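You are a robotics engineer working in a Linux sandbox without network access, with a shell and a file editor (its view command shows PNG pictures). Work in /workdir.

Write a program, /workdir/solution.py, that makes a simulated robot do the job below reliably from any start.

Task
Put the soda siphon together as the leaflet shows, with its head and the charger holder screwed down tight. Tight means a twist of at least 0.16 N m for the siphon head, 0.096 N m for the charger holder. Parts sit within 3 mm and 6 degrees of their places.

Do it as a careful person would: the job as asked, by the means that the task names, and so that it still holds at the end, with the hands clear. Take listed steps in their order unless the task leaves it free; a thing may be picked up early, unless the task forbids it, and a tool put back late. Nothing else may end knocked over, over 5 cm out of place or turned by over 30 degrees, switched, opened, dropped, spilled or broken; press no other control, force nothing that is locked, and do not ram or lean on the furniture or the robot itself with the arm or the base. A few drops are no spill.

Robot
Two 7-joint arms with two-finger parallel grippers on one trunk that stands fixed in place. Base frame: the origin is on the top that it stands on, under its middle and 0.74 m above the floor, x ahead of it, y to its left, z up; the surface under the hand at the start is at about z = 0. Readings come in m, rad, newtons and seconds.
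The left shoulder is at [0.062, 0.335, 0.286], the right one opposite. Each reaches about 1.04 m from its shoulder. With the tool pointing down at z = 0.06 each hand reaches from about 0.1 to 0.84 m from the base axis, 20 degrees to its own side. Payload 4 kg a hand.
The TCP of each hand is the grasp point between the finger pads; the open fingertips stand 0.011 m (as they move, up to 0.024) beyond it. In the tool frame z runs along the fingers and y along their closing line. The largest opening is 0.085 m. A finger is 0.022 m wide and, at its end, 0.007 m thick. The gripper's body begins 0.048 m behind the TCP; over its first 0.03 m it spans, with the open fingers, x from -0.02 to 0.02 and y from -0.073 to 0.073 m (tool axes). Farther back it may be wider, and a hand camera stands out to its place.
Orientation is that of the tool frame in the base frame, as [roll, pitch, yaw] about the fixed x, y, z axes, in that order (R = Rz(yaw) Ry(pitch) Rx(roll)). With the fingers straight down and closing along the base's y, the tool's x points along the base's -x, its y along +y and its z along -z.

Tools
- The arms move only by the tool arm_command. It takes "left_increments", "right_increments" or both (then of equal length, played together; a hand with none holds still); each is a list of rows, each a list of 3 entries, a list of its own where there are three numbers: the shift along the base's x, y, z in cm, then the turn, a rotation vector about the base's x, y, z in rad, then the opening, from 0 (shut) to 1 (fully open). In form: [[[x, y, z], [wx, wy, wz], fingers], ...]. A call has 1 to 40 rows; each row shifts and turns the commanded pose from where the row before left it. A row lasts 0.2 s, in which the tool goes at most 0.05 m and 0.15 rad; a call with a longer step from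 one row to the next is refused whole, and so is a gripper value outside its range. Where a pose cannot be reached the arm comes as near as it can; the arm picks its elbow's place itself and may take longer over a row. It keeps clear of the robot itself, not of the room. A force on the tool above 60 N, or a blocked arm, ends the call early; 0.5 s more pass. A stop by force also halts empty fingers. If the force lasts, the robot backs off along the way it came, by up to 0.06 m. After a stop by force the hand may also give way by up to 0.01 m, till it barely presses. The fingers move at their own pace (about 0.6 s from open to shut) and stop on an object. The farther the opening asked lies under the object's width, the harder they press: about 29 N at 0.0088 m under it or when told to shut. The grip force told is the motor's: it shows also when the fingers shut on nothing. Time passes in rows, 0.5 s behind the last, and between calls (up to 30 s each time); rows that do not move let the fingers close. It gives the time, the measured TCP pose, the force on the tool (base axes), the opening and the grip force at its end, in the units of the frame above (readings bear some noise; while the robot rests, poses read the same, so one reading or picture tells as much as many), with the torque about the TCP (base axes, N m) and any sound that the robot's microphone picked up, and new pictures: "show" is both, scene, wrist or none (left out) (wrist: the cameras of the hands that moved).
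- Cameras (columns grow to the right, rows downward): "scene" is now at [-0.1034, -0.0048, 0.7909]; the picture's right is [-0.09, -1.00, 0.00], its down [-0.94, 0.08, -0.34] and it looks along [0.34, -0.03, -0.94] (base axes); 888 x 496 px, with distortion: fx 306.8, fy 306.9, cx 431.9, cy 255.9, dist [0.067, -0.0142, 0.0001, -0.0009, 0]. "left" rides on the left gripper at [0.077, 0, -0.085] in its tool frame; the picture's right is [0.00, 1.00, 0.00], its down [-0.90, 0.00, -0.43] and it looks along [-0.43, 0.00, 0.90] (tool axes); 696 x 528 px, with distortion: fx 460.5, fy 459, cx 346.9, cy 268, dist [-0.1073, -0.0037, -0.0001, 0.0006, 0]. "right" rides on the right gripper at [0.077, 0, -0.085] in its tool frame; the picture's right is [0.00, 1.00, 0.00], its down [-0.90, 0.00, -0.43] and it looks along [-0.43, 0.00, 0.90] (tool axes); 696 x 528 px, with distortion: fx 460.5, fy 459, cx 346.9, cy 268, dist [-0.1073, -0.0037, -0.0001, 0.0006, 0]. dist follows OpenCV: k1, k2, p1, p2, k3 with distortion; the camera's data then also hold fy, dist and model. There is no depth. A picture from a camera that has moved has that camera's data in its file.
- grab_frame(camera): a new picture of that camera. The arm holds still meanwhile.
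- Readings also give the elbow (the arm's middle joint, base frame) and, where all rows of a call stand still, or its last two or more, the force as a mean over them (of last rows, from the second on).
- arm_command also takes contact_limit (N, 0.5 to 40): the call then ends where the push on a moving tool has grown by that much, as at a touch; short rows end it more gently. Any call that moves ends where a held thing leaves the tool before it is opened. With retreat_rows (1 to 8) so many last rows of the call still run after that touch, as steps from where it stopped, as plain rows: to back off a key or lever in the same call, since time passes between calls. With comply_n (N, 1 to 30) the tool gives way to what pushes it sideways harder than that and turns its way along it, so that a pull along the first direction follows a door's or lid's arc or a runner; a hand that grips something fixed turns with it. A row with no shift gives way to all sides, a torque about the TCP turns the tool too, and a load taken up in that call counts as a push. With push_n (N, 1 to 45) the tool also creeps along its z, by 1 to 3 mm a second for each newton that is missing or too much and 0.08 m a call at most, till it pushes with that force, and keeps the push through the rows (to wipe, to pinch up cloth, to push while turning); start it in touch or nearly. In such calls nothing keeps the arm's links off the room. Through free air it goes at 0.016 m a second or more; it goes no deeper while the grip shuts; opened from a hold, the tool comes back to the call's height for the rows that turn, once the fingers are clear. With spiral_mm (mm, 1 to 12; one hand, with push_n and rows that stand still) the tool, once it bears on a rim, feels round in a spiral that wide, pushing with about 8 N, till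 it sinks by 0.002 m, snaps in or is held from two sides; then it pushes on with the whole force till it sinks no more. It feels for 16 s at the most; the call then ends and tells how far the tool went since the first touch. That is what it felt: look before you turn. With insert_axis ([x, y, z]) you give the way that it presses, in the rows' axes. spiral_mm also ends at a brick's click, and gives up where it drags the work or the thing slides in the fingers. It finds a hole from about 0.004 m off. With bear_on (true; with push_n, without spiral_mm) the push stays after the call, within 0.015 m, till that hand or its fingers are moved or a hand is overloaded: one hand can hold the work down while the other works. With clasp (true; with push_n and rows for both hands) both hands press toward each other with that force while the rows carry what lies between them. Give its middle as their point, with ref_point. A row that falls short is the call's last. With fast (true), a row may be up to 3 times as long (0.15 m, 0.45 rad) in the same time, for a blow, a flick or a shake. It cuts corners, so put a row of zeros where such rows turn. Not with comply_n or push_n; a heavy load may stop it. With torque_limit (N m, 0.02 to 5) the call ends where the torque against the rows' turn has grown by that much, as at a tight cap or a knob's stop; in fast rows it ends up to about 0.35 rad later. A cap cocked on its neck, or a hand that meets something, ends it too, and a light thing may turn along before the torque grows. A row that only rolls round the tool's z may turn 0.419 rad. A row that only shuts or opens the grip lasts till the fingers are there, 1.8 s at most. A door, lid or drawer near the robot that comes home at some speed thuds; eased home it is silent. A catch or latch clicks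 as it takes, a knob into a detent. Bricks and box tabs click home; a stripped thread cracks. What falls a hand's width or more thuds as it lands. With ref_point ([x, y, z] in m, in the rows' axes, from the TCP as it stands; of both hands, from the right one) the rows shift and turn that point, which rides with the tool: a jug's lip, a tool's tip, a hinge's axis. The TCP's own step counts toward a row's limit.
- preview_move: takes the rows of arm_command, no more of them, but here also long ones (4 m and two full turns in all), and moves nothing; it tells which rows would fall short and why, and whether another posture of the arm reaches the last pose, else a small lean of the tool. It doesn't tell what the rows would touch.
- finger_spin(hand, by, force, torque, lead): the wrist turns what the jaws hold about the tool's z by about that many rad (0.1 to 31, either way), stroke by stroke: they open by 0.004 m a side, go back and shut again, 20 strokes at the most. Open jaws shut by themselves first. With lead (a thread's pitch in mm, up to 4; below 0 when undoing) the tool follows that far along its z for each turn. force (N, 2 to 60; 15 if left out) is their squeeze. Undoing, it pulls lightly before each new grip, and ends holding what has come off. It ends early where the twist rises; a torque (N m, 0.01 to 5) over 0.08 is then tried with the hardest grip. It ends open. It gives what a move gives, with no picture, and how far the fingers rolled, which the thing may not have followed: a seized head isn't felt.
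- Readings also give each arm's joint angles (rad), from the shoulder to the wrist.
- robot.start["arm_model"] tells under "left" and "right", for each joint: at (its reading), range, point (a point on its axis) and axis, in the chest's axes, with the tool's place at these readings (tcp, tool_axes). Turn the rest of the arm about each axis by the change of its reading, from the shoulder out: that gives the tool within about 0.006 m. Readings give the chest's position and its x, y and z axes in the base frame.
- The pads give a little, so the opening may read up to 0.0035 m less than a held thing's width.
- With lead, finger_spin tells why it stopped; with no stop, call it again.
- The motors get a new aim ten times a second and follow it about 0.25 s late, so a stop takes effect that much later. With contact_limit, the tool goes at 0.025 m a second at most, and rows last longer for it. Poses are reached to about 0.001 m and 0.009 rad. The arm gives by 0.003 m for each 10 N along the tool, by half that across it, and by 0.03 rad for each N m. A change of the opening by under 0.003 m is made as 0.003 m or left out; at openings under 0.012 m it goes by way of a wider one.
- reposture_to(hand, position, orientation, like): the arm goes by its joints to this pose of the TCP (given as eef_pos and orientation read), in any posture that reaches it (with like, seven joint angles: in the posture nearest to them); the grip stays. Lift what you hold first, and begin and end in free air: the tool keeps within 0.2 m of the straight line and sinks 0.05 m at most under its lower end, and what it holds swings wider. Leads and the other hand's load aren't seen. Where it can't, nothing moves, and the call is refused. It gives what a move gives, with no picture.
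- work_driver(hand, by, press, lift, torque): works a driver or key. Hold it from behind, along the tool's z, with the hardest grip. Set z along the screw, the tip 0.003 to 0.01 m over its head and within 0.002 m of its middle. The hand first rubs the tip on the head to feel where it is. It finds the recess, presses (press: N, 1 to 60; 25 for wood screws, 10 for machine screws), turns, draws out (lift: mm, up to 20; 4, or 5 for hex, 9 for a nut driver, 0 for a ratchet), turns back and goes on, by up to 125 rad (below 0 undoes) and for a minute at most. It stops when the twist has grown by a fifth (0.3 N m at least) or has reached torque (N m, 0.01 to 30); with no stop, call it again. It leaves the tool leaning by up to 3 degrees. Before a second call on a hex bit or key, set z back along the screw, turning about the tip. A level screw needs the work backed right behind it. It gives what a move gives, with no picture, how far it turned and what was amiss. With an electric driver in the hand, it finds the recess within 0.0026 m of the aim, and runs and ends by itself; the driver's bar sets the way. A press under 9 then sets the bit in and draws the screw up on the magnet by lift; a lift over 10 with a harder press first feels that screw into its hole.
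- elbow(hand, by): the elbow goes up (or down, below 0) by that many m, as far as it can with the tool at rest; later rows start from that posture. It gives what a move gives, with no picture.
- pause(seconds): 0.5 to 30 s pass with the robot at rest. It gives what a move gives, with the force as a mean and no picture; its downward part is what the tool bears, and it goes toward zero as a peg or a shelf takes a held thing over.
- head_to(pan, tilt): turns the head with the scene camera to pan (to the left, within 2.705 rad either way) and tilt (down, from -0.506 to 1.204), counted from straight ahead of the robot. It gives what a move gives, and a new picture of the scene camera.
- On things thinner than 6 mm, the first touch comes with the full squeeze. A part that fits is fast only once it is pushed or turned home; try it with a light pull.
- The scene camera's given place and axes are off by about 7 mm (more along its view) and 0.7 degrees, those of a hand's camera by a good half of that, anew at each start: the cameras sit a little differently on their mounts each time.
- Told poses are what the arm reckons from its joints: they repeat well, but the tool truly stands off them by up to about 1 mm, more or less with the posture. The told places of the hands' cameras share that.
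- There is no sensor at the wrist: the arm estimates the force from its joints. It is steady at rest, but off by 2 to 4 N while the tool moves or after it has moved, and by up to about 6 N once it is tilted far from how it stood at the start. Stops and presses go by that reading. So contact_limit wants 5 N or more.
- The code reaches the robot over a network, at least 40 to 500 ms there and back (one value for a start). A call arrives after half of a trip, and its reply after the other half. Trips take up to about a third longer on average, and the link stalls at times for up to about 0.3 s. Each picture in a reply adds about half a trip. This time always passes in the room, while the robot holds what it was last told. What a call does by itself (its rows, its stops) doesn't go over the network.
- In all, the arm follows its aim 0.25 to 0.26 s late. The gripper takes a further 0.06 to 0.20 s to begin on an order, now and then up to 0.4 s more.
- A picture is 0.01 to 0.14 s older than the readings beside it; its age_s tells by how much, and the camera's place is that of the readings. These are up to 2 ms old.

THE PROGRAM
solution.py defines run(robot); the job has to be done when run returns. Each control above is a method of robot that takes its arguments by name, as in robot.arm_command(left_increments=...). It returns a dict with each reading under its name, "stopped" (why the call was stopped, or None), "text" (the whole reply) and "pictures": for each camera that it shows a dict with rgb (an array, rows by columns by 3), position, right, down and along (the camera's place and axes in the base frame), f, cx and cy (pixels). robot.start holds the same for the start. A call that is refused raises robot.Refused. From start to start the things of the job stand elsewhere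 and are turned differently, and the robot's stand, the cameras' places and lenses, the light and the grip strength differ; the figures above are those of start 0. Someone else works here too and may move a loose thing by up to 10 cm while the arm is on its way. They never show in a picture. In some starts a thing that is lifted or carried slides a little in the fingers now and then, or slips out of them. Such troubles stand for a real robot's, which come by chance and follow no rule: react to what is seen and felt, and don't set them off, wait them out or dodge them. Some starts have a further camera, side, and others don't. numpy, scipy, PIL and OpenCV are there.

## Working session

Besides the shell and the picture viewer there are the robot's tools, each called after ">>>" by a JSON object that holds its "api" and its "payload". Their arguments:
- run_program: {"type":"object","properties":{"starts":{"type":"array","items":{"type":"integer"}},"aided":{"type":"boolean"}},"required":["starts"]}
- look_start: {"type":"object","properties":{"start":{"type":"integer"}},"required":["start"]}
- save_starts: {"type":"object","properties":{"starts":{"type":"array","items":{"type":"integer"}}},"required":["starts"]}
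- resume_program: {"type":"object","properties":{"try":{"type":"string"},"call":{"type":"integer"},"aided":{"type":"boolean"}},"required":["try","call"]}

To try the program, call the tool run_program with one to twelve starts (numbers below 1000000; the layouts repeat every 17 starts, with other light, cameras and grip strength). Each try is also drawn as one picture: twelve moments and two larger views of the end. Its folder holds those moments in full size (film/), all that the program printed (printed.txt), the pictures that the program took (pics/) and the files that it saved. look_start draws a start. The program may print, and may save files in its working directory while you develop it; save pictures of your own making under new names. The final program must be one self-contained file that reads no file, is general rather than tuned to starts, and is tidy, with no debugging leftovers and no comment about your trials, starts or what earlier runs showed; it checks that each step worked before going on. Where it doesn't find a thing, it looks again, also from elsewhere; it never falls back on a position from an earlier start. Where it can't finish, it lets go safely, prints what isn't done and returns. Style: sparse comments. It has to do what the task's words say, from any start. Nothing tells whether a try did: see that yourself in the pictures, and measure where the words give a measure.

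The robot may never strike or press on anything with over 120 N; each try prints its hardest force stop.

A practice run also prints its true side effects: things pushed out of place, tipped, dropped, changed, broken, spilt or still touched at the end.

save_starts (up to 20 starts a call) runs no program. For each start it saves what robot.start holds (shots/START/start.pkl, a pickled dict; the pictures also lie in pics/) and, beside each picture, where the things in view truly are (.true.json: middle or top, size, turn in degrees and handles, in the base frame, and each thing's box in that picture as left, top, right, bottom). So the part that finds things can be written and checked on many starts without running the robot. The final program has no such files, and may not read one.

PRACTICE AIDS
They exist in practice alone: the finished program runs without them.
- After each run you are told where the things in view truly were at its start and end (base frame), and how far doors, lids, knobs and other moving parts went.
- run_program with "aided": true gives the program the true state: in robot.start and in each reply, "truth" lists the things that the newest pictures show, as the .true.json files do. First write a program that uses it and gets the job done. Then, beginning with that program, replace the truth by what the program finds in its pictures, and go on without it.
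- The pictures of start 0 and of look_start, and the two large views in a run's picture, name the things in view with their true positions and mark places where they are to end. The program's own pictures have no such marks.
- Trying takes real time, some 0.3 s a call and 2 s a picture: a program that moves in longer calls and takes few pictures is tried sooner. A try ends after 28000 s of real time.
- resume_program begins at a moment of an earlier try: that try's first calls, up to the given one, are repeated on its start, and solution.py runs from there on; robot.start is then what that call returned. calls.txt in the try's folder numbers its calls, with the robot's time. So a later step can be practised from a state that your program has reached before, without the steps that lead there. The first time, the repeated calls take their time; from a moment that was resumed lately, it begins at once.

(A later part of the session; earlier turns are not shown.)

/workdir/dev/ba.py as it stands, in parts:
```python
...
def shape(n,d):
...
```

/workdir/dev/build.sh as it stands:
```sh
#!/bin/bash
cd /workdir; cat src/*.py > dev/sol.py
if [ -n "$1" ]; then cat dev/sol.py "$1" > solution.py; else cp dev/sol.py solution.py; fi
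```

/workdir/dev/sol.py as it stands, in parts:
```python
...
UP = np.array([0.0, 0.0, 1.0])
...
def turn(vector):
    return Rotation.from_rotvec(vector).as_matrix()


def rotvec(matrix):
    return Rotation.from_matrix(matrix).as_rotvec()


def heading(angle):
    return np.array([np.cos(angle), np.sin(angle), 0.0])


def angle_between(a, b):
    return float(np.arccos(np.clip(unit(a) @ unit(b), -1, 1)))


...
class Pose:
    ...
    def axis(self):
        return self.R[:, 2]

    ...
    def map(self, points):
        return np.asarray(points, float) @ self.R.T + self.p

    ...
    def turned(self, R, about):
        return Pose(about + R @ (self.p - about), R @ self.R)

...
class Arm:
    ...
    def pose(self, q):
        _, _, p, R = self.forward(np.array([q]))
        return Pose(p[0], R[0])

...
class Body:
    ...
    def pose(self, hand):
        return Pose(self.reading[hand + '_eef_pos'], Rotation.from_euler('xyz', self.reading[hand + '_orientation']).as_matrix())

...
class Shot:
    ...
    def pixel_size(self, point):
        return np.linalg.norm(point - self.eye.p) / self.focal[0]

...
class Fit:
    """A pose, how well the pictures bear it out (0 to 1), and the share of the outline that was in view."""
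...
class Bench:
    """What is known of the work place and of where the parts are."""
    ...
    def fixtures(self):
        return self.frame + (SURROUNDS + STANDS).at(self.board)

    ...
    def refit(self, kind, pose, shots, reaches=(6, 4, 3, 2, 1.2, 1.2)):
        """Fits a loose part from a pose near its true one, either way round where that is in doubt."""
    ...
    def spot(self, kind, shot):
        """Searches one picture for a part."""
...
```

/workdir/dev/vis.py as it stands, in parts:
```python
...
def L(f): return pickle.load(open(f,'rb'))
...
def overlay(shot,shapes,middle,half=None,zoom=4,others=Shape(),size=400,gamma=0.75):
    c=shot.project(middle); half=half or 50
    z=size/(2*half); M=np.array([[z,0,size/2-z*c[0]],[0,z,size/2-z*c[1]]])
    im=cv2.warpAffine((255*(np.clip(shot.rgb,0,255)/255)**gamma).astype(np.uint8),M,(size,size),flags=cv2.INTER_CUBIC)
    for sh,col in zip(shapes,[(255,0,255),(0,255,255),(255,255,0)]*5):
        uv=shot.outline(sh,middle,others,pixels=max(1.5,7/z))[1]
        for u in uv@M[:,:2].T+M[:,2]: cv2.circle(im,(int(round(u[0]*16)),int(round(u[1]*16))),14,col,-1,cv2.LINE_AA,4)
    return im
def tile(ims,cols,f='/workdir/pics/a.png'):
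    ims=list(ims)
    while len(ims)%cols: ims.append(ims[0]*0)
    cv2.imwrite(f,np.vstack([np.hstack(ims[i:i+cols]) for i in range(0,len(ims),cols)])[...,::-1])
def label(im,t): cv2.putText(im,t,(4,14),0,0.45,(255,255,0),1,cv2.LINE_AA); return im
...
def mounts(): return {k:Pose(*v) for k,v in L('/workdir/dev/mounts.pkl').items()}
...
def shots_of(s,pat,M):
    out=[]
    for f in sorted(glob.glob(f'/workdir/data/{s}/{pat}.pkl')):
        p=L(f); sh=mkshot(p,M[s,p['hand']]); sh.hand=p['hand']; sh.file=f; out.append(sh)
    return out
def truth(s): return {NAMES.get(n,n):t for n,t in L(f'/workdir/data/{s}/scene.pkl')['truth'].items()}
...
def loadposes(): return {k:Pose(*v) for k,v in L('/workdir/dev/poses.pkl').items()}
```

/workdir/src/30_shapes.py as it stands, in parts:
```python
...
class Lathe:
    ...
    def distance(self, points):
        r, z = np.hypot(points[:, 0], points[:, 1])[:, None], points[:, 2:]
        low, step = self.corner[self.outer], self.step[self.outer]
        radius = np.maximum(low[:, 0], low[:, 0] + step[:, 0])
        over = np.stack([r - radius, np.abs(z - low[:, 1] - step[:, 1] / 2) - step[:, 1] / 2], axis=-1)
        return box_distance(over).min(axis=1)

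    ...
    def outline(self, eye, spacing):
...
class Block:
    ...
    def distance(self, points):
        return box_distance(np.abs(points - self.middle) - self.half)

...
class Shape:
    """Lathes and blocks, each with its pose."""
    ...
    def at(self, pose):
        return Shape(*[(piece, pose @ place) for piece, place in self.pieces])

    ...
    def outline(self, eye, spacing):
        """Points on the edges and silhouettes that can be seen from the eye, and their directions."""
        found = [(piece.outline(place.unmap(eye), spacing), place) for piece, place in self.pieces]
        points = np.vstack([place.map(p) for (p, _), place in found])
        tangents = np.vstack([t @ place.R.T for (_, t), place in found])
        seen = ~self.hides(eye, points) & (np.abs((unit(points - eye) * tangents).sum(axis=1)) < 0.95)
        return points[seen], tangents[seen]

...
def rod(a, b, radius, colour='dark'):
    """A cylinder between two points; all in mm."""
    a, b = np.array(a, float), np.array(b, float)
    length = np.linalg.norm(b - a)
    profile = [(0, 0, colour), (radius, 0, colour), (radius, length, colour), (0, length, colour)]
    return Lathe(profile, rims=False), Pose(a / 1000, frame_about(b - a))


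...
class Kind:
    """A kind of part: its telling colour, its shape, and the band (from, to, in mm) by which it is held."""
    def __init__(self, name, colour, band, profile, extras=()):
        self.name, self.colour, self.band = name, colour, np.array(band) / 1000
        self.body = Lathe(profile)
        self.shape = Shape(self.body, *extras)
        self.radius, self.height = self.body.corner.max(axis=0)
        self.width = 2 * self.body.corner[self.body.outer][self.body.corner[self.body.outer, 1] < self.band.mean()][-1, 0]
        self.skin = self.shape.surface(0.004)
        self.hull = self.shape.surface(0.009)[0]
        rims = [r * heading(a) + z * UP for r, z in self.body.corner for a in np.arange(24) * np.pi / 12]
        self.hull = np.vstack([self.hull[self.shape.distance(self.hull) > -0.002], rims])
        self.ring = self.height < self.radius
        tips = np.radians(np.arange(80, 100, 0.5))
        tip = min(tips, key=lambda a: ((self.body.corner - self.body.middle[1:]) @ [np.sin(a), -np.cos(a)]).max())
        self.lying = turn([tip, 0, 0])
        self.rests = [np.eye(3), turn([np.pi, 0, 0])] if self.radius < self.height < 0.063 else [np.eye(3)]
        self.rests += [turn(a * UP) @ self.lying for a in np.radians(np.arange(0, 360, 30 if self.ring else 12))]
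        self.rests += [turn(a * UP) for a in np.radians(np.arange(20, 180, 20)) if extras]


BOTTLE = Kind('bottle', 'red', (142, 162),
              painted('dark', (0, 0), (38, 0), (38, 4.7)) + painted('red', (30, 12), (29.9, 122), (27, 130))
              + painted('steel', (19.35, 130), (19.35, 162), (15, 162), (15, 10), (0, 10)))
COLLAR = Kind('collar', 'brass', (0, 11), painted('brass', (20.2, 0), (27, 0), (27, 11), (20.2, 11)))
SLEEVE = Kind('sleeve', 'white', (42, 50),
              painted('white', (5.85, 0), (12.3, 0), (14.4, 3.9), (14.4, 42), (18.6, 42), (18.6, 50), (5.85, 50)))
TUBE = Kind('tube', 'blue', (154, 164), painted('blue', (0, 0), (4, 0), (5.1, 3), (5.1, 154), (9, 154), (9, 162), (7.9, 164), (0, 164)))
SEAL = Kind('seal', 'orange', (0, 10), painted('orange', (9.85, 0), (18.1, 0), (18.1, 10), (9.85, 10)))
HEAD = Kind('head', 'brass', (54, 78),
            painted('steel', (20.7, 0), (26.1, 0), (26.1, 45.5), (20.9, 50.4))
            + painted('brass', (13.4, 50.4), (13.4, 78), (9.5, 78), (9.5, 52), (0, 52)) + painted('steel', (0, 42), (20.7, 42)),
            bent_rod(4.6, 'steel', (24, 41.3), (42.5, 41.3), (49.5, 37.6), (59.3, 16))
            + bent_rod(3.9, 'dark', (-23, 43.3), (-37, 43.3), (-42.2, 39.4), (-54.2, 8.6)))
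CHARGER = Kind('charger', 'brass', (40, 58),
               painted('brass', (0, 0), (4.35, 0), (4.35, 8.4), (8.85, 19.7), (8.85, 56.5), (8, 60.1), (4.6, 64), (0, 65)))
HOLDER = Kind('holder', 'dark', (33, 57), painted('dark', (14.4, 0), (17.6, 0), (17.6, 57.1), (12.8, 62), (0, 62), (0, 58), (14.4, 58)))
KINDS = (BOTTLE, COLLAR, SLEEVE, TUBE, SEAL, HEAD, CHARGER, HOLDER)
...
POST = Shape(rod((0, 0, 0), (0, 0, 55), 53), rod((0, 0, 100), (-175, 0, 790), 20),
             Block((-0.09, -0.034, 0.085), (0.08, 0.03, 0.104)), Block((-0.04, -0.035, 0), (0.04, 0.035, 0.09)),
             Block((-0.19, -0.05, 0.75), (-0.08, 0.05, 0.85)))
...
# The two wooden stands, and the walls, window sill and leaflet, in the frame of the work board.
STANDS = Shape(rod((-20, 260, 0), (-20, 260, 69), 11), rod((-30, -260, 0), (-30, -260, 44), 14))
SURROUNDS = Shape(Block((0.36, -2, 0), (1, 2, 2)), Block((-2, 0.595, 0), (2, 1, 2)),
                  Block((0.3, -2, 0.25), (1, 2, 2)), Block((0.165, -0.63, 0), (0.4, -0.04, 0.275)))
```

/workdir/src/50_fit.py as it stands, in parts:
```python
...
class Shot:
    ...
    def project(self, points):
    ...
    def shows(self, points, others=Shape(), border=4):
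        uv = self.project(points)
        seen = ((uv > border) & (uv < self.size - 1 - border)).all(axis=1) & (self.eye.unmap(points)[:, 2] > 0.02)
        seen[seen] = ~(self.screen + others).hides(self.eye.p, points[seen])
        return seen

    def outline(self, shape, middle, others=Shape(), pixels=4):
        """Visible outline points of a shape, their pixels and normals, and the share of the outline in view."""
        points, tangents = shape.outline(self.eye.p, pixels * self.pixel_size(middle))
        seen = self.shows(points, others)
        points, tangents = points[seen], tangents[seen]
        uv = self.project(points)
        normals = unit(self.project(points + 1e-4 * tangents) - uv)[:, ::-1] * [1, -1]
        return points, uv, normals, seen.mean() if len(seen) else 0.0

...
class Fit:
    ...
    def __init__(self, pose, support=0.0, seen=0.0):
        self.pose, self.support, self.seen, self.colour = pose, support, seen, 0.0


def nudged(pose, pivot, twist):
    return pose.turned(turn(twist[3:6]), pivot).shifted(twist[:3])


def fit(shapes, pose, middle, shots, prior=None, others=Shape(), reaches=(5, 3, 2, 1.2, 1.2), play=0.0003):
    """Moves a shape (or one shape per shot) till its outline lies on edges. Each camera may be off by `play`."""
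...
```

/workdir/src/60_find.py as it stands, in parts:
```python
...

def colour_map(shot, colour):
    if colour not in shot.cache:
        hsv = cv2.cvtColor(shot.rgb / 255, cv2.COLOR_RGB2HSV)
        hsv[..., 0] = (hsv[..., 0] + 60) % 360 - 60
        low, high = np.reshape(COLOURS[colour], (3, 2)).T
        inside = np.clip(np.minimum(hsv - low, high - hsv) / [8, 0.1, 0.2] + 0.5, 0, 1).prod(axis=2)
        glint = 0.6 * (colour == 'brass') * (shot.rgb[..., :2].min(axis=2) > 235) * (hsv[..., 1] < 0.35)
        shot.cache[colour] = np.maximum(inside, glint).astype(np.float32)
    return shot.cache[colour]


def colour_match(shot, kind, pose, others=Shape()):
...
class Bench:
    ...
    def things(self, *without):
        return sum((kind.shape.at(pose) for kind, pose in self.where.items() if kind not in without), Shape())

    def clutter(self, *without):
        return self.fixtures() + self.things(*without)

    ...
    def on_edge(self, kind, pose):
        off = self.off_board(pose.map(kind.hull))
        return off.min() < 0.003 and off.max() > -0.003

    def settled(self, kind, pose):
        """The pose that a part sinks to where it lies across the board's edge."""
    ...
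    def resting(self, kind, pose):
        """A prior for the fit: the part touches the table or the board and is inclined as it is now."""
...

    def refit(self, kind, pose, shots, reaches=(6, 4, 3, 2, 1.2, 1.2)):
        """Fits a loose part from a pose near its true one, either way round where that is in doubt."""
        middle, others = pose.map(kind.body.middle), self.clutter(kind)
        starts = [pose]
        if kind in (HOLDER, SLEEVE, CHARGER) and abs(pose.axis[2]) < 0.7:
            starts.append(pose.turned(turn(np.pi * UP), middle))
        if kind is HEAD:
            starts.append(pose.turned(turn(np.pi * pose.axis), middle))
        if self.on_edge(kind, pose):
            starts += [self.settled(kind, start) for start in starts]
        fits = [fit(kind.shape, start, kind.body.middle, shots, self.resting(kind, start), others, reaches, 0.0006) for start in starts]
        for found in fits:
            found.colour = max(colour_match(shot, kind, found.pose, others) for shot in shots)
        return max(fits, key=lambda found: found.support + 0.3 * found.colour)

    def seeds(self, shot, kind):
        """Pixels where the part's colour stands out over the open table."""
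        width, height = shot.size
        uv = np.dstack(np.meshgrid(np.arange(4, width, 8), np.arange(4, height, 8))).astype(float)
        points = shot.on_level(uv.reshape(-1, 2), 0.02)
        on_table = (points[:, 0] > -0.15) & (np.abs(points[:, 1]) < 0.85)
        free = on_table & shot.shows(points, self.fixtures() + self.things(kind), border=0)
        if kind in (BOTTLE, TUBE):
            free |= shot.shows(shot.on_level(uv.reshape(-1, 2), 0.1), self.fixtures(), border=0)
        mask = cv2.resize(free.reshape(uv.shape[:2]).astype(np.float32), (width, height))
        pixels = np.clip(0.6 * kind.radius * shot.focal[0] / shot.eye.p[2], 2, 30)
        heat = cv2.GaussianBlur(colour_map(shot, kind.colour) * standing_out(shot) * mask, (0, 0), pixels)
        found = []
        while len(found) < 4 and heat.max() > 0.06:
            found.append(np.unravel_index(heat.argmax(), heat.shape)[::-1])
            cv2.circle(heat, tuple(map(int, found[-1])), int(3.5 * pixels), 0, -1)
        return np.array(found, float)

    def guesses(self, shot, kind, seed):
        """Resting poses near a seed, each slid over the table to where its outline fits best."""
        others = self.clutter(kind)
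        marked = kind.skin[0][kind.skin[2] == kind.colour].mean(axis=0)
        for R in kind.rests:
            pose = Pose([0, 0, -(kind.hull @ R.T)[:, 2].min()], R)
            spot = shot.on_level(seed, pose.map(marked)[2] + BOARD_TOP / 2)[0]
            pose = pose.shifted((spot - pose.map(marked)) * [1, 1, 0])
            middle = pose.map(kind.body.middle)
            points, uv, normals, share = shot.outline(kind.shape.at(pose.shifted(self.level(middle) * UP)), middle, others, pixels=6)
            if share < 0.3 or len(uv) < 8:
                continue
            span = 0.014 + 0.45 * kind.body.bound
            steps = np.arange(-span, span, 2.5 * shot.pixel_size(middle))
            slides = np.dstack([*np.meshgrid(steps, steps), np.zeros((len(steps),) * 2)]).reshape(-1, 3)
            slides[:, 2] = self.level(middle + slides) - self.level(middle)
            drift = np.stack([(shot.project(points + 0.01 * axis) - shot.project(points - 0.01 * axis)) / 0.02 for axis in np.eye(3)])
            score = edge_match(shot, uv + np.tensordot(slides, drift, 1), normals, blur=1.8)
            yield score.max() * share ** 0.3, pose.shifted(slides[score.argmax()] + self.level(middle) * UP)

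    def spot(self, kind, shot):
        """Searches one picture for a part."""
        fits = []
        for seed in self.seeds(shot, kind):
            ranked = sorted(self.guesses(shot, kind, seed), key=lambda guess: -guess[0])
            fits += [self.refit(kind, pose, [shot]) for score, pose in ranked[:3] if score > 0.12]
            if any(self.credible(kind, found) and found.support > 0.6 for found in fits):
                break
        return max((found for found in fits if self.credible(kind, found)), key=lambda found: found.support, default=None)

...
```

View /workdir/pics/a.png

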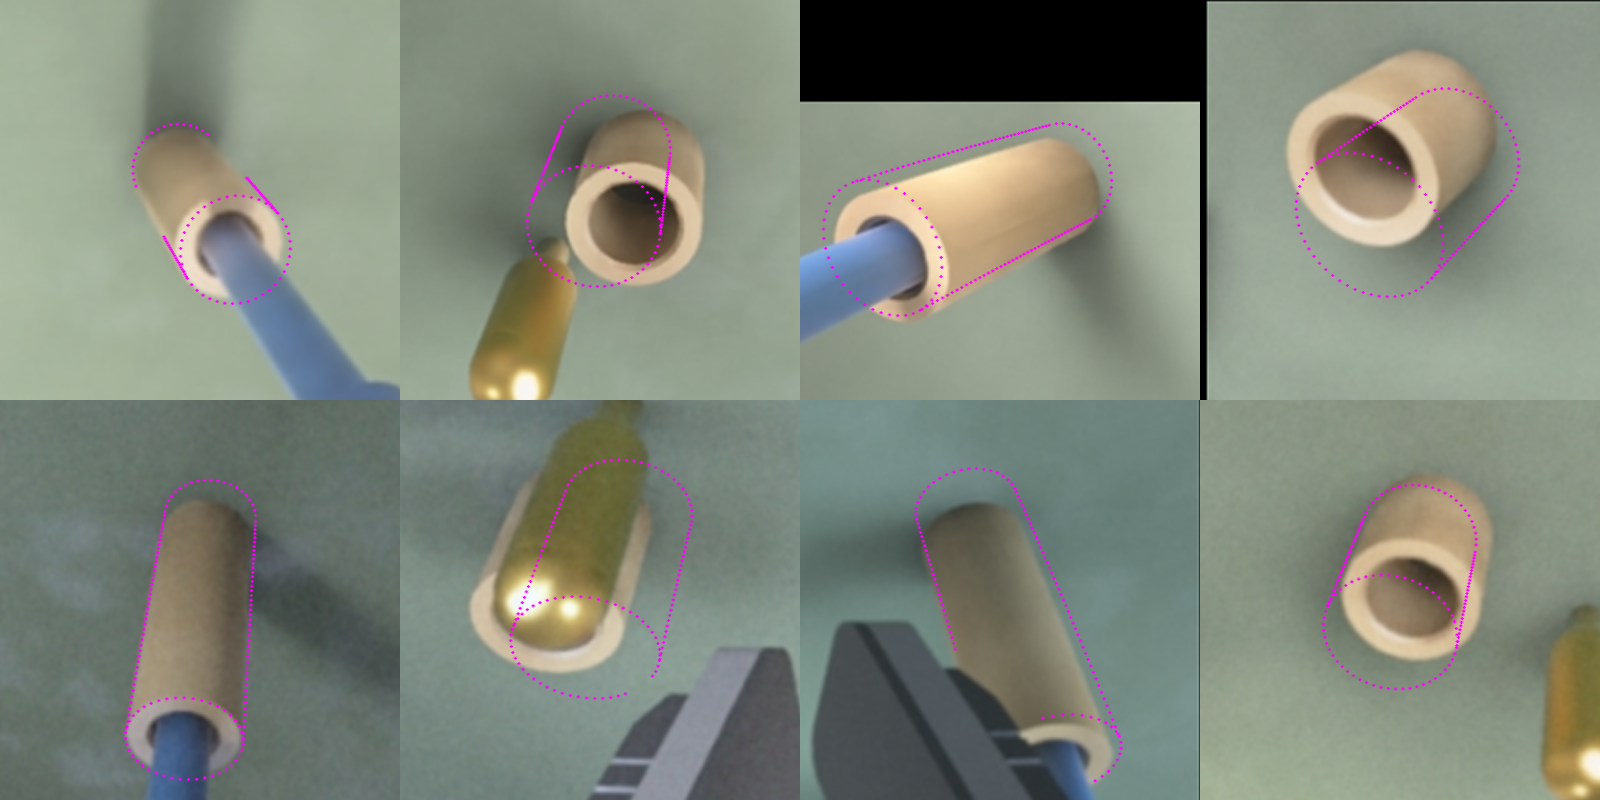

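```bash
cd /workdir && sed -i 's/rod((-30, -260, 0), (-30, -260, 44), 14)/rod((-20, -260, 0), (-20, -260, 40), 14.5)/' src/30_shapes.py && dev/build.sh dev/e.py; cd dev; cat > t_det.py <<'EOF'
from vis import *
import sys
from multiprocessing import Pool
M=mounts(); P=loadposes(); BP=L('boards.pkl')
FR=POST+Shape(rod((62,335,0),(62,335,350),55),rod((62,-335,0),(62,-335,350),55))
def one(s):
    out=[]; ims=[]; T=truth(s)
    for sh in shots_of(s,sys.argv[1],M):
        B=Bench(Pose(*BP[s]),FR); row=[]
        for k in (BOTTLE,HEAD,TUBE,SEAL,COLLAR,CHARGER,SLEEVE,HOLDER):
            if (s,k.name) not in P: continue
            p=P[s,k.name]; c=p.map(k.body.middle); t0=time.time()
            oth=sum((q.shape.at(P[s,q.name]) for q in KINDS if q is not k and (s,q.name) in P),B.fixtures())
            seen=sh.outline(k.shape.at(p),c,oth)[3]
            f=B.spot(k,sh); dt=time.time()-t0
            if f is not None:
                B.where[k]=f.pose; e=np.linalg.norm(f.pose.map(k.body.middle)-c)*1000; a=np.degrees(angle_between(f.pose.axis,p.axis))
                if k is HEAD: a=np.degrees(np.linalg.norm(rotvec(f.pose.R@p.R.T)))
                st='ok' if e<6 and a<15 else 'WRONG'
                out.append((s,os.path.basename(sh.file),k.name,st,seen,e,a,f.support,f.colour,dt))
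                if st=='WRONG': cc=f.pose.map(k.body.middle); ims.append(label(overlay(sh,[k.shape.at(f.pose)],cc,1.5*k.body.bound/sh.pixel_size(cc),size=240),f'W {s} {k.name} {f.support:.2f} {f.colour:.2f}'))
            else:
                st='MISS' if seen>0.8 else 'na'; g=B.refit(k,p,[sh]) if st=='MISS' else Fit(p)
                out.append((s,os.path.basename(sh.file),k.name,st,seen,0,0,g.support,g.colour,dt))
                if st=='MISS': ims.append(label(overlay(sh,[k.shape.at(p)],c,2*k.body.bound/sh.pixel_size(c),size=240),f'M {s} {k.name} {g.support:.2f} {g.colour:.2f}'))
    return out,ims
if __name__=='__main__':
    with Pool(2) as p: R=p.map(one,range(17))
    O=sum((r[0] for r in R),[]); ims=sum((r[1] for r in R),[])
    for o in O:
        if o[3] in('WRONG','MISS'): print(*[round(x,2) if isinstance(x,float) else x for x in o])
    for k in KINDS:
        A=np.array([o[4:] for o in O if o[2]==k.name and o[3]=='ok'])
        print(k.name,len(A),'err',np.percentile(A[:,1],[50,100]),'ang',np.percentile(A[:,2],[50,100]),'sup',np.percentile(A[:,3],[0,10,50]),'col',np.percentile(A[:,4],[0,10,50]),'t',np.mean([o[-1] for o in O if o[2]==k.name]).round(2))
    if ims: tile(ims[:35],7)
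EOF
export OMP_NUM_THREADS=1 OPENBLAS_NUM_THREADS=1; time python3 t_det.py 'survey*'
```

```text
0 survey_left0.pkl head WRONG 1.0 1.01 17.81 0.58 0.99 1.9
0 survey_left0.pkl collar WRONG 1.0 419.65 89.2 0.66 0.86 0.18
0 survey_left0.pkl charger MISS 0.97 0 0 0.82 0.9 0.73
0 survey_right1.pkl charger MISS 1.0 0 0 0.73 0.87 0.6
0 survey_right1.pkl holder WRONG 0.0 201.69 86.94 0.79 0.83 0.44
1 survey_left0.pkl head WRONG 1.0 3.26 22.18 0.57 0.93 1.58
1 survey_right0.pkl head WRONG 1.0 0.61 22.06 0.56 0.98 1.95
1 survey_right0.pkl collar WRONG 0.0 656.4 72.99 0.49 0.88 0.15
1 survey_right0.pkl charger WRONG 0.8 108.04 0.16 0.48 0.5 0.66
2 survey_left0.pkl collar WRONG 1.0 319.99 89.82 0.66 0.6 0.1
2 survey_right0.pkl head WRONG 1.0 0.82 16.45 0.52 0.71 1.1
2 survey_right1.pkl head WRONG 1.0 0.75 16.44 0.51 0.78 1.22
3 survey_left1.pkl holder WRONG 0.0 186.1 94.71 0.48 0.91 1.18
3 survey_right0.pkl collar WRONG 0.0 486.47 90.26 0.46 0.63 0.29
3 survey_right0.pkl charger WRONG 1.0 342.39 92.49 0.49 0.72 1.11
4 survey_left1.pkl head WRONG 0.93 4.68 175.71 0.63 0.92 0.54
4 survey_right0.pkl collar MISS 0.86 0 0 0.77 0.9 0.33
5 survey_right1.pkl head WRONG 1.0 3.45 160.29 0.55 0.88 1.41
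6 survey_left0.pkl tube WRONG 0.41 144.82 105.21 0.45 1.0 0.79
6 survey_right0.pkl head WRONG 1.0 0.76 174.79 0.55 0.92 1.74
7 survey_left0.pkl bottle MISS 0.99 0 0 0.75 0.84 1.32
7 survey_left0.pkl head WRONG 1.0 1.58 167.03 0.55 0.69 0.82
7 survey_left1.pkl seal WRONG 1.0 4.89 15.47 0.92 1.0 0.16
7 survey_left1.pkl holder WRONG 0.0 734.46 90.09 0.57 0.81 0.66
7 survey_right0.pkl bottle MISS 1.0 0 0 0.63 0.98 0.95
7 survey_right0.pkl head WRONG 1.0 1.19 163.36 0.52 0.89 0.68
7 survey_right0.pkl sleeve WRONG 0.0 388.55 0.15 0.46 0.92 0.44
7 survey_right1.pkl collar WRONG 0.0 497.12 87.48 0.51 0.65 0.13
8 survey_left0.pkl head MISS 1.0 0 0 0.67 0.93 1.76
8 survey_right0.pkl collar WRONG 0.32 400.28 89.26 0.58 0.78 0.48
8 survey_right0.pkl charger MISS 0.89 0 0 0.89 0.92 1.1
9 survey_right1.pkl sleeve WRONG 0.0 261.51 169.28 0.57 0.48 0.88
9 survey_right1.pkl holder WRONG 0.32 54.83 4.83 0.48 0.82 0.98
10 survey_left0.pkl head WRONG 1.0 1.77 173.58 0.54 0.77 0.91
10 survey_left0.pkl charger WRONG 0.39 38.17 90.81 0.75 0.94 0.56
10 survey_right0.pkl collar WRONG 0.0 634.09 90.58 0.51 0.54 0.09
10 survey_right0.pkl charger MISS 1.0 0 0 0.85 0.82 0.36
11 survey_left0.pkl collar WRONG 1.0 4.43 16.37 0.73 1.0 0.11
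11 survey_left0.pkl holder WRONG 0.0 398.57 90.08 0.49 0.65 0.83
11 survey_left1.pkl holder WRONG 0.0 595.33 139.09 0.52 0.99 1.11
11 survey_right1.pkl head MISS 1.0 0 0 0.6 0.93 0.69
12 survey_left0.pkl head WRONG 1.0 3.2 18.53 0.48 0.76 1.91
12 survey_right0.pkl head WRONG 1.0 2.79 18.64 0.55 0.8 1.84
13 survey_left0.pkl holder WRONG 0.0 268.8 79.86 0.82 0.9 0.8
13 survey_left1.pkl holder WRONG 0.0 651.9 91.06 0.61 0.97 0.87
14 survey_left0.pkl bottle MISS 0.85 0 0 0.64 0.91 1.07
14 survey_left0.pkl head WRONG 0.81 2.02 151.05 0.54 1.0 1.75
15 survey_left0.pkl holder WRONG 0.91 153.9 14.89 0.54 0.75 0.89
15 survey_right0.pkl holder WRONG 1.0 184.12 75.57 0.79 0.98 0.76
16 survey_left0.pkl collar WRONG 0.0 673.41 91.22 0.51 0.89 0.09
16 survey_left0.pkl charger WRONG 0.76 53.14 92.42 0.59 0.82 0.28
16 survey_right0.pkl holder WRONG 0.74 1.64 178.07 0.7 0.99 0.25
bottle 22 err [1.07 1.91] ang [0.18 0.33] sup [0.7  0.74 0.78] col [0.68 0.7  0.77] t 0.4
collar 31 err [1.05 4.47] ang [ 0.31 13.78] sup [0.6  0.74 0.8 ] col [0.5  0.58 0.87] t 0.15
sleeve 30 err [0.93 3.03] ang [0.23 1.76] sup [0.51 0.61 0.72] col [0.46 0.68 0.91] t 0.55
tube 24 err [1.44 4.85] ang [0.59 2.64] sup [0.67 0.71 0.81] col [0.64 0.77 0.84] t 0.16
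seal 29 err [1.37 3.73] ang [0.69 6.86] sup [0.73 0.78 0.82] col [0.51 0.89 0.99] t 0.08
head 15 err [1.77 3.4 ] ang [ 2.55 13.28] sup [0.52 0.53 0.59] col [0.77 0.77 0.94] t 1.09
charger 31 err [1.06 2.62] ang [0.23 0.61] sup [0.59 0.73 0.82] col [0.73 0.8  0.89] t 0.46
holder 30 err [2.02 4.72] ang [0.66 6.77] sup [0.59 0.64 0.71] col [0.55 0.7  0.89] t 0.52
real	1m57.913s
user	3m46.241s
sys	0m1.318s
```

View /workdir/pics/a.png

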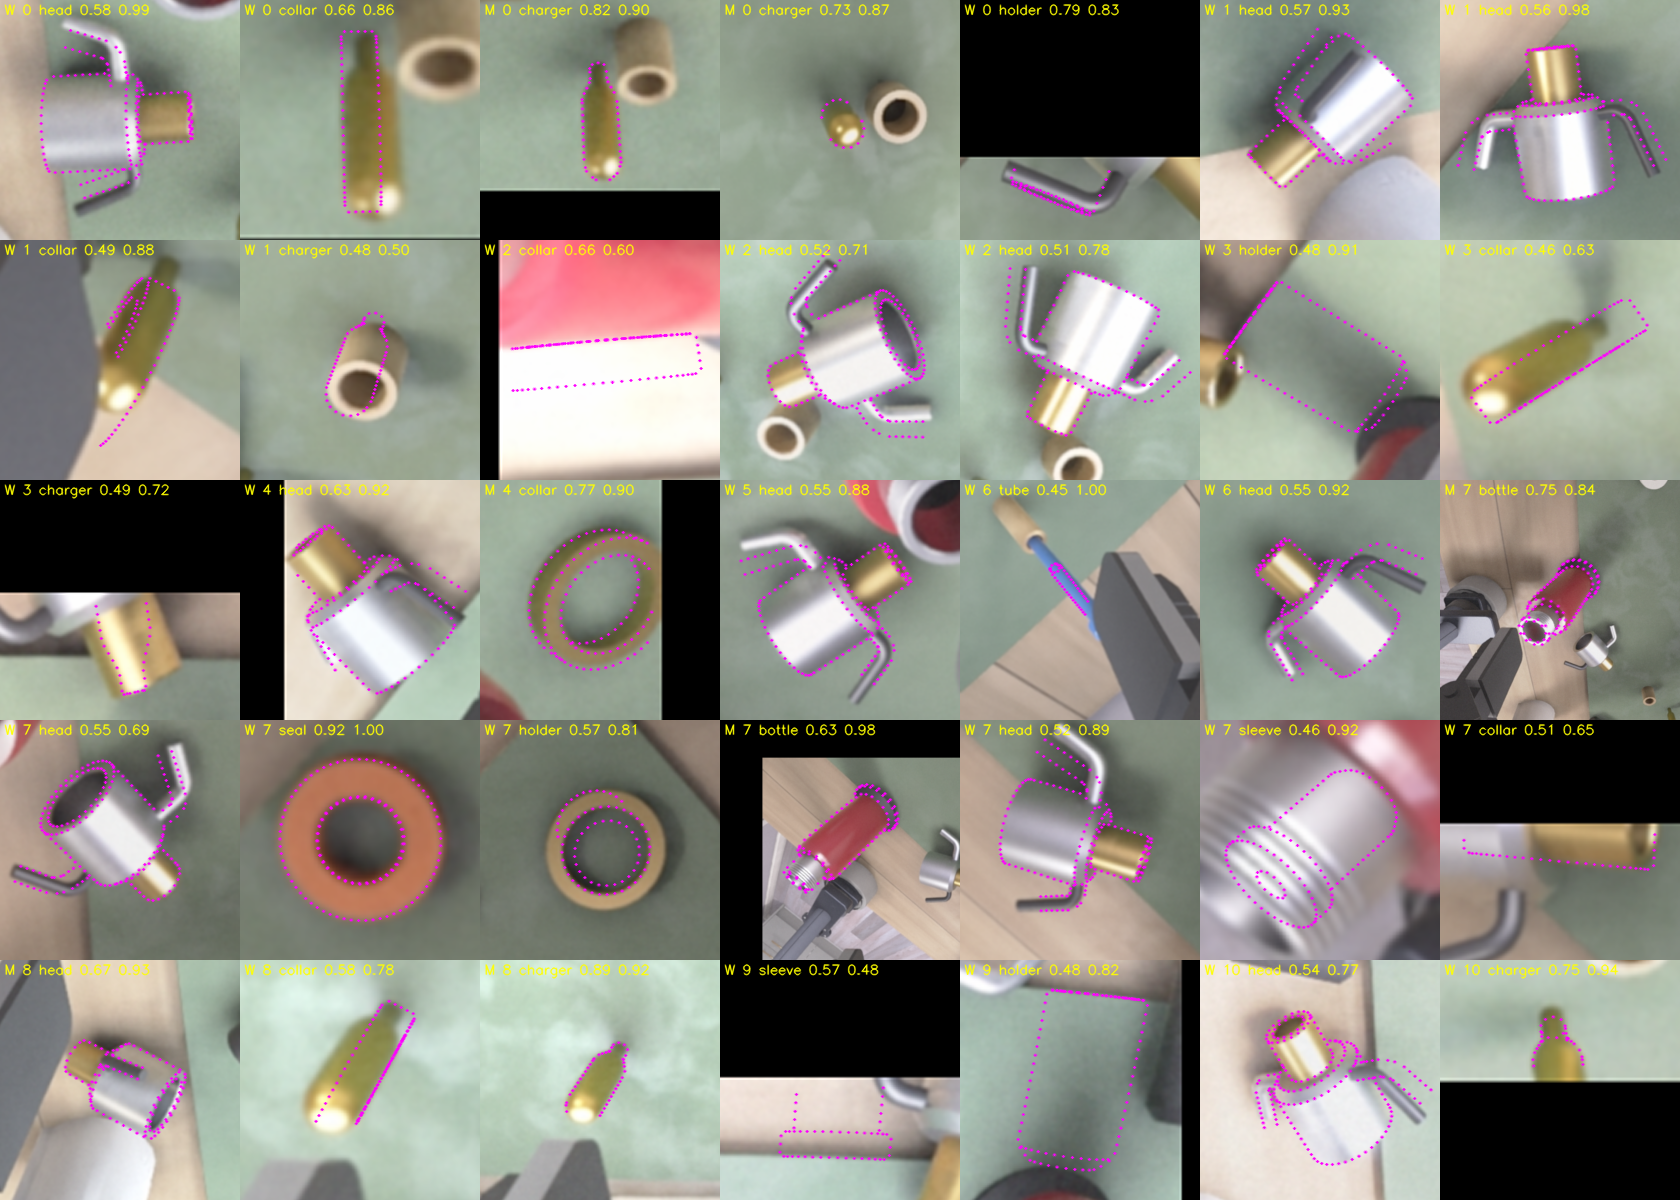

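```bash
cd /workdir/dev && python3 - <<'EOF'
from vis import *
P=loadposes()
for s in range(17):
    p=P[s,'head']; q=P.get((s,'holder'),p); print(s,'roll',np.degrees(np.arcsin(p.R[2,0])).round(1),'pitch',np.degrees(np.arcsin(p.R[2,2])).round(1),'holder pitch',np.degrees(np.arcsin(q.R[2,2])).round(1), 'tube tilt',np.degrees(angle_between(P[s,'tube'].axis,UP)).round(1),(P[s,'tube'].p[2]*1000).round(1))
EOF
```

```text
0 roll -20.4 pitch 0.5 holder pitch 0.8 tube tilt 0.3 7.9
1 roll -20.7 pitch 0.5 holder pitch 0.1 tube tilt 0.0 9.1
2 roll -20.6 pitch -0.1 holder pitch 2.7 tube tilt 0.1 8.9
3 roll -20.5 pitch 0.3 holder pitch -0.2 tube tilt 0.1 9.8
4 roll -11.5 pitch 0.3 holder pitch 0.1 tube tilt 0.3 9.4
5 roll -20.9 pitch 0.3 holder pitch 0.1 tube tilt 0.1 8.9
6 roll -19.6 pitch 0.3 holder pitch -0.7 tube tilt 0.2 8.7
7 roll -21.6 pitch 0.1 holder pitch -0.1 tube tilt 0.2 9.0
8 roll -26.8 pitch -21.2 holder pitch -0.1 tube tilt 0.2 8.7
9 roll -2.8 pitch 0.1 holder pitch 0.1 tube tilt 0.3 8.7
10 roll -21.5 pitch -4.3 holder pitch 0.1 tube tilt 0.1 8.9
11 roll -30.2 pitch 0.5 holder pitch -0.3 tube tilt 0.3 8.7
12 roll -20.9 pitch 1.6 holder pitch -0.6 tube tilt 0.1 9.4
13 roll -24.0 pitch -5.7 holder pitch -1.1 tube tilt 0.1 9.0
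14 roll -27.3 pitch -14.0 holder pitch -14.0 tube tilt 0.1 8.2
15 roll -14.5 pitch -3.7 holder pitch -0.3 tube tilt 0.5 7.7
16 roll -20.9 pitch 0.2 holder pitch 2.0 tube tilt 0.2 9.4
```

```bash
cd /workdir && python3 - <<'EOF'
s=open('src/30_shapes.py').read()
a=s.index("        self.lying = turn("); b=s.index("BOTTLE = Kind(")
s=s[:a]+'''        self.lying = [turn([tip, 0, 0]) @ turn(roll * UP) for roll in ((-0.36, np.pi + 0.36) if extras else (0,))]
        self.rests = [turn(a * UP) for a in (np.radians(np.arange(0, 360, 20)) if extras else (0,))]
        self.rests += [turn(a * UP) @ R for a in np.radians(np.arange(0, 360, 12)) for R in self.lying if not self.ring or a < np.pi]
        if self.radius < self.height < 0.063:
            self.rests.append(turn([np.pi, 0, 0]))


'''+s[b:]
open('src/30_shapes.py','w').write(s)

s=open('src/50_fit.py').read()
s=s.replace('''        seen = self.shows(points, others)
        points, tangents = points[seen], tangents[seen]
''','''        apart = np.unique(np.round(self.project(points) / (0.6 * pixels)) @ [1, 1e5], return_index=True)[1]
        seen = self.shows(points[apart], others)
        points, tangents = points[apart][seen], tangents[apart][seen]
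''')
open('src/50_fit.py','w').write(s)

s=open('src/60_find.py').read()
s=s.replace('''        shot.cache[colour] = np.maximum(inside, glint)''','''        if colour in ('white', 'steel', 'dark'):
            inside *= 1 - 0.8 * colour_map(shot, 'green')
        shot.cache[colour] = np.maximum(inside, glint)''')
a=s.index("    def refit("); b=s.index("    def seeds(")
s=s[:a]+'''    def refit(self, kind, pose, shots, reaches=(6, 4, 3, 2, 1.2, 1.2), prior=None):
        others = self.clutter(kind)
        found = fit(kind.shape, pose, kind.body.middle, shots, prior or self.resting(kind, pose), others, reaches, 0.0006)
        found.colour = max(colour_match(shot, kind, found.pose, others) for shot in shots)
        return found

    def resolve(self, kind, pose, shots):
        """Fits a loose part from a rough pose, trying the ways of lying that look alike."""
        middle, starts = pose.map(kind.body.middle), [pose]
        if kind in (HOLDER, SLEEVE, CHARGER) and abs(pose.axis[2]) < 0.7:
            starts.append(pose.turned(turn(np.pi * UP), middle))
        if kind is HEAD:
            starts += [pose.turned(turn(roll * pose.axis), middle) for roll in (-0.35, 0.35, np.pi - 0.7, np.pi, np.pi + 0.7)]
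        if self.on_edge(kind, pose):
            starts += [self.settled(kind, start) for start in starts[:2]]
        return max((self.refit(kind, start, shots) for start in starts), key=lambda found: found.merit)

'''+s[b:]
s=s.replace('''        for R in kind.rests:
            pose = Pose([0, 0, -(kind.hull''','''        leaning = [turn(0.17 * heading(a)) for a in np.arange(4) * np.pi / 2 if kind is BOTTLE]
        for R in kind.rests + leaning:
            pose = Pose([0, 0, -(kind.hull''')
s=s.replace("if share < 0.3 or len(uv) < 8:","if share < 0.4 or len(uv) < 8:")
a=s.index("    def spot(")
s=s[:a]+'''    def candidates(self, kind, shot):
        fits = []
        for seed in self.seeds(shot, kind):
            ranked = sorted(self.guesses(shot, kind, seed), key=lambda guess: -guess[0])
            tried = [self.refit(kind, pose, [shot]) for score, pose in ranked[:4] if score > 0.1]
            best = max(tried, key=lambda found: found.merit, default=None)
            if best and best.support > 0.3 and best.colour > 0.3:
                fits.append(best)
                if best.merit > 0.9:
                    break
        return fits

    def credible(self, kind, found):
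        room = self.frame + SURROUNDS.at(self.board) + self.things(kind) + (Shape() if kind in (TUBE, CHARGER) else STANDS.at(self.board))
        clear = room.distance(found.pose.map(kind.hull)).min() > -0.004
        return clear and found.support > 0.5 and found.colour > 0.4 and found.seen > 0.5

    def spot(self, kinds, shots, earlier=()):
        """Searches pictures for parts, and notes those that all the pictures bear out."""
        for kind in sorted(kinds, key=SEARCH_ORDER.index):
            best, tried = None, []
            for found in (found for shot in shots for found in self.candidates(kind, shot)):
                if any(np.linalg.norm(found.pose.p - place) < 0.002 for place in tried):
                    continue
                tried.append(found.pose.p)
                found = self.resolve(kind, found.pose, [*shots, *earlier])
                if self.credible(kind, found) and (best is None or found.merit > best.merit):
                    best = found
                    if best.merit > 0.9:
                        break
            if best:
                self.where[kind] = best.pose
                self.last = best
'''
s=s.replace("\n\ndef colour_map","SEARCH_ORDER = (BOTTLE, HEAD, TUBE, SEAL, CHARGER, COLLAR, SLEEVE, HOLDER)\n\n\ndef colour_map",1)
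open('src/60_find.py','w').write(s)
s=open('src/50_fit.py').read()
s=s.replace('''pose, support, seen, 0.0
''','''pose, support, seen, 0.0

    @property
    def merit(self):
        return self.support + 0.2 * self.colour + 0.2 * min(self.seen, 0.8) - 0.1
''')
open('src/50_fit.py','w').write(s)
EOF
dev/build.sh dev/e.py; cd dev; cat > t_det.py <<'EOF'
from vis import *
import sys
from multiprocessing import Pool
M=mounts(); P=loadposes(); BP=L('boards.pkl')
FR=POST+Shape(rod((62,335,0),(62,335,350),55),rod((62,-335,0),(62,-335,350),55))
def one(s):
    out=[]; ims=[]; T=truth(s); A=shots_of(s,sys.argv[1],M)
    for S in ([A] if len(sys.argv)>2 else [[a] for a in A]):
        B=Bench(Pose(*BP[s]),FR); row=[]
        for k in SEARCH_ORDER:
            t0=time.time(); B.spot([k],S); dt=time.time()-t0
            if (s,k.name) not in P: continue
            p=P[s,k.name]; c=p.map(k.body.middle)
            oth=sum((q.shape.at(P[s,q.name]) for q in KINDS if q is not k and (s,q.name) in P),B.fixtures())
            seen,sh=max(((sh.outline(k.shape.at(p),c,oth)[3],sh) for sh in S),key=lambda x:x[0])
            if k in B.where:
                f=B.last; e=np.linalg.norm(f.pose.map(k.body.middle)-c)*1000; a=np.degrees(angle_between(f.pose.axis,p.axis))
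                if k is HEAD: a=np.degrees(np.linalg.norm(rotvec(f.pose.R@p.R.T)))
                st='ok' if e<6 and a<18 else 'WRONG'
                out.append((s,os.path.basename(sh.file),k.name,st,seen,e,a,f.support,f.colour,dt))
                if st=='WRONG':
                    cc=f.pose.map(k.body.middle); sh=max(S,key=lambda sh:sh.outline(k.shape.at(f.pose),cc)[3])
                    ims.append(label(overlay(sh,[k.shape.at(f.pose)],cc,1.5*k.body.bound/sh.pixel_size(cc),size=240),f'W {s} {k.name} {f.support:.2f} {f.colour:.2f}'))
            else:
                st='MISS' if seen>0.8 else 'na'; g=B.refit(k,p,S) if st=='MISS' else Fit(p)
                out.append((s,os.path.basename(sh.file),k.name,st,seen,0,0,g.support,g.colour,dt))
                if st=='MISS': ims.append(label(overlay(sh,[k.shape.at(p)],c,2*k.body.bound/sh.pixel_size(c),size=240),f'M {s} {k.name} {g.support:.2f} {g.colour:.2f}'))
    return out,ims
if __name__=='__main__':
    with Pool(2) as p: R=p.map(one,range(17))
    O=sum((r[0] for r in R),[]); ims=sum((r[1] for r in R),[])
    for o in O:
        if o[3] in('WRONG','MISS'): print(*[round(x,2) if isinstance(x,float) else x for x in o])
    for k in KINDS:
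        A=np.array([o[4:] for o in O if o[2]==k.name and o[3]=='ok'])
        print(k.name,len(A),'err',np.percentile(A[:,1],[50,100]),'ang',np.percentile(A[:,2],[50,100]),'sup',np.percentile(A[:,3],[0,10,50]),'col',np.percentile(A[:,4],[0,10,50]),'t',np.mean([o[-1] for o in O if o[2]==k.name]).round(2))
    if ims: tile(ims[:35],7)
EOF
export OMP_NUM_THREADS=1 OPENBLAS_NUM_THREADS=1; time python3 t_det.py 'survey*' all;  time python3 t_det.py 'survey*'
```

```text
1 survey_left1.pkl seal WRONG 1.0 2.26 114.76 0.6 0.91 0.41
8 survey_left0.pkl head MISS 1.0 0 0 0.64 0.9 6.53
16 survey_left0.pkl sleeve MISS 1.0 0 0 0.64 0.37 2.29
bottle 13 err [0.74 1.73] ang [0.11 0.22] sup [0.7  0.71 0.77] col [0.77 0.79 0.83] t 0.97
collar 17 err [1.   5.33] ang [ 0.33 15.17] sup [0.67 0.73 0.79] col [0.56 0.75 0.93] t 0.26
sleeve 16 err [0.79 2.  ] ang [0.18 0.38] sup [0.59 0.65 0.73] col [0.75 0.88 0.99] t 0.69
tube 17 err [1.07 3.83] ang [0.41 2.19] sup [0.69 0.78 0.82] col [0.74 0.77 0.94] t 0.45
seal 16 err [1.32 3.94] ang [ 0.69 16.31] sup [0.75 0.77 0.82] col [0.72 0.99 1.  ] t 0.22
head 14 err [1.36 2.49] ang [ 0.82 12.18] sup [0.56 0.59 0.61] col [0.69 0.77 0.89] t 5.06
charger 17 err [1.14 1.63] ang [0.22 0.55] sup [0.72 0.76 0.78] col [0.82 0.86 0.9 ] t 0.8
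holder 16 err [1.54 4.32] ang [0.53 5.25] sup [0.6  0.64 0.71] col [0.7  0.74 0.89] t 1.3
0 survey_right1.pkl charger MISS 1.0 0 0 0.73 0.87 0.56
1 survey_left0.pkl charger WRONG 0.0 650.25 90.03 0.58 0.5 0.5
1 survey_left1.pkl seal WRONG 1.0 2.14 114.7 0.6 0.91 0.15
2 survey_left0.pkl seal WRONG 1.0 8.06 25.47 0.73 1.0 0.14
2 survey_left0.pkl collar MISS 1.0 0 0 0.82 0.56 0.34
4 survey_right0.pkl collar MISS 0.86 0 0 0.76 0.9 0.28
4 survey_right1.pkl collar WRONG 0.0 736.79 85.75 0.59 0.53 0.26
7 survey_left1.pkl seal WRONG 1.0 7.34 15.52 0.92 1.0 0.16
7 survey_right1.pkl charger WRONG 0.78 241.54 0.21 0.63 1.0 0.43
8 survey_left0.pkl head WRONG 1.0 2.39 171.9 0.53 0.84 1.73
10 survey_left1.pkl head WRONG 0.43 49.59 173.71 0.51 0.57 1.39
10 survey_left1.pkl holder MISS 1.0 0 0 0.8 0.81 0.16
15 survey_right0.pkl sleeve WRONG 0.0 239.36 94.84 0.64 0.4 0.75
16 survey_left0.pkl sleeve MISS 1.0 0 0 0.64 0.33 0.58
16 survey_left1.pkl sleeve MISS 1.0 0 0 0.6 0.37 0.61
bottle 26 err [1.07 2.43] ang [0.18 0.33] sup [0.64 0.71 0.78] col [0.67 0.69 0.78] t 0.4
collar 33 err [1.05 4.46] ang [ 0.33 14.69] sup [0.6  0.74 0.8 ] col [0.5  0.57 0.88] t 0.13
sleeve 28 err [0.96 2.89] ang [0.21 1.43] sup [0.51 0.61 0.73] col [0.53 0.78 0.92] t 0.42
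tube 24 err [1.3  3.74] ang [0.53 2.17] sup [0.67 0.77 0.81] col [0.74 0.78 0.85] t 0.16
seal 27 err [1.31 3.67] ang [0.76 7.  ] sup [0.72 0.77 0.82] col [0.51 0.86 1.  ] t 0.09
head 30 err [1.82 4.24] ang [ 1.23 13.  ] sup [0.52 0.58 0.64] col [0.66 0.71 0.86] t 1.24
charger 35 err [1.19 4.33] ang [0.22 0.64] sup [0.71 0.73 0.81] col [0.72 0.81 0.89] t 0.28
holder 32 err [1.85 4.72] ang [0.82 5.21] sup [0.6  0.62 0.7 ] col [0.5  0.63 0.8 ] t 0.43
real	1m27.205s
user	2m46.738s
sys	0m1.154s

real	1m53.053s
user	3m32.877s
sys	0m1.089s
```

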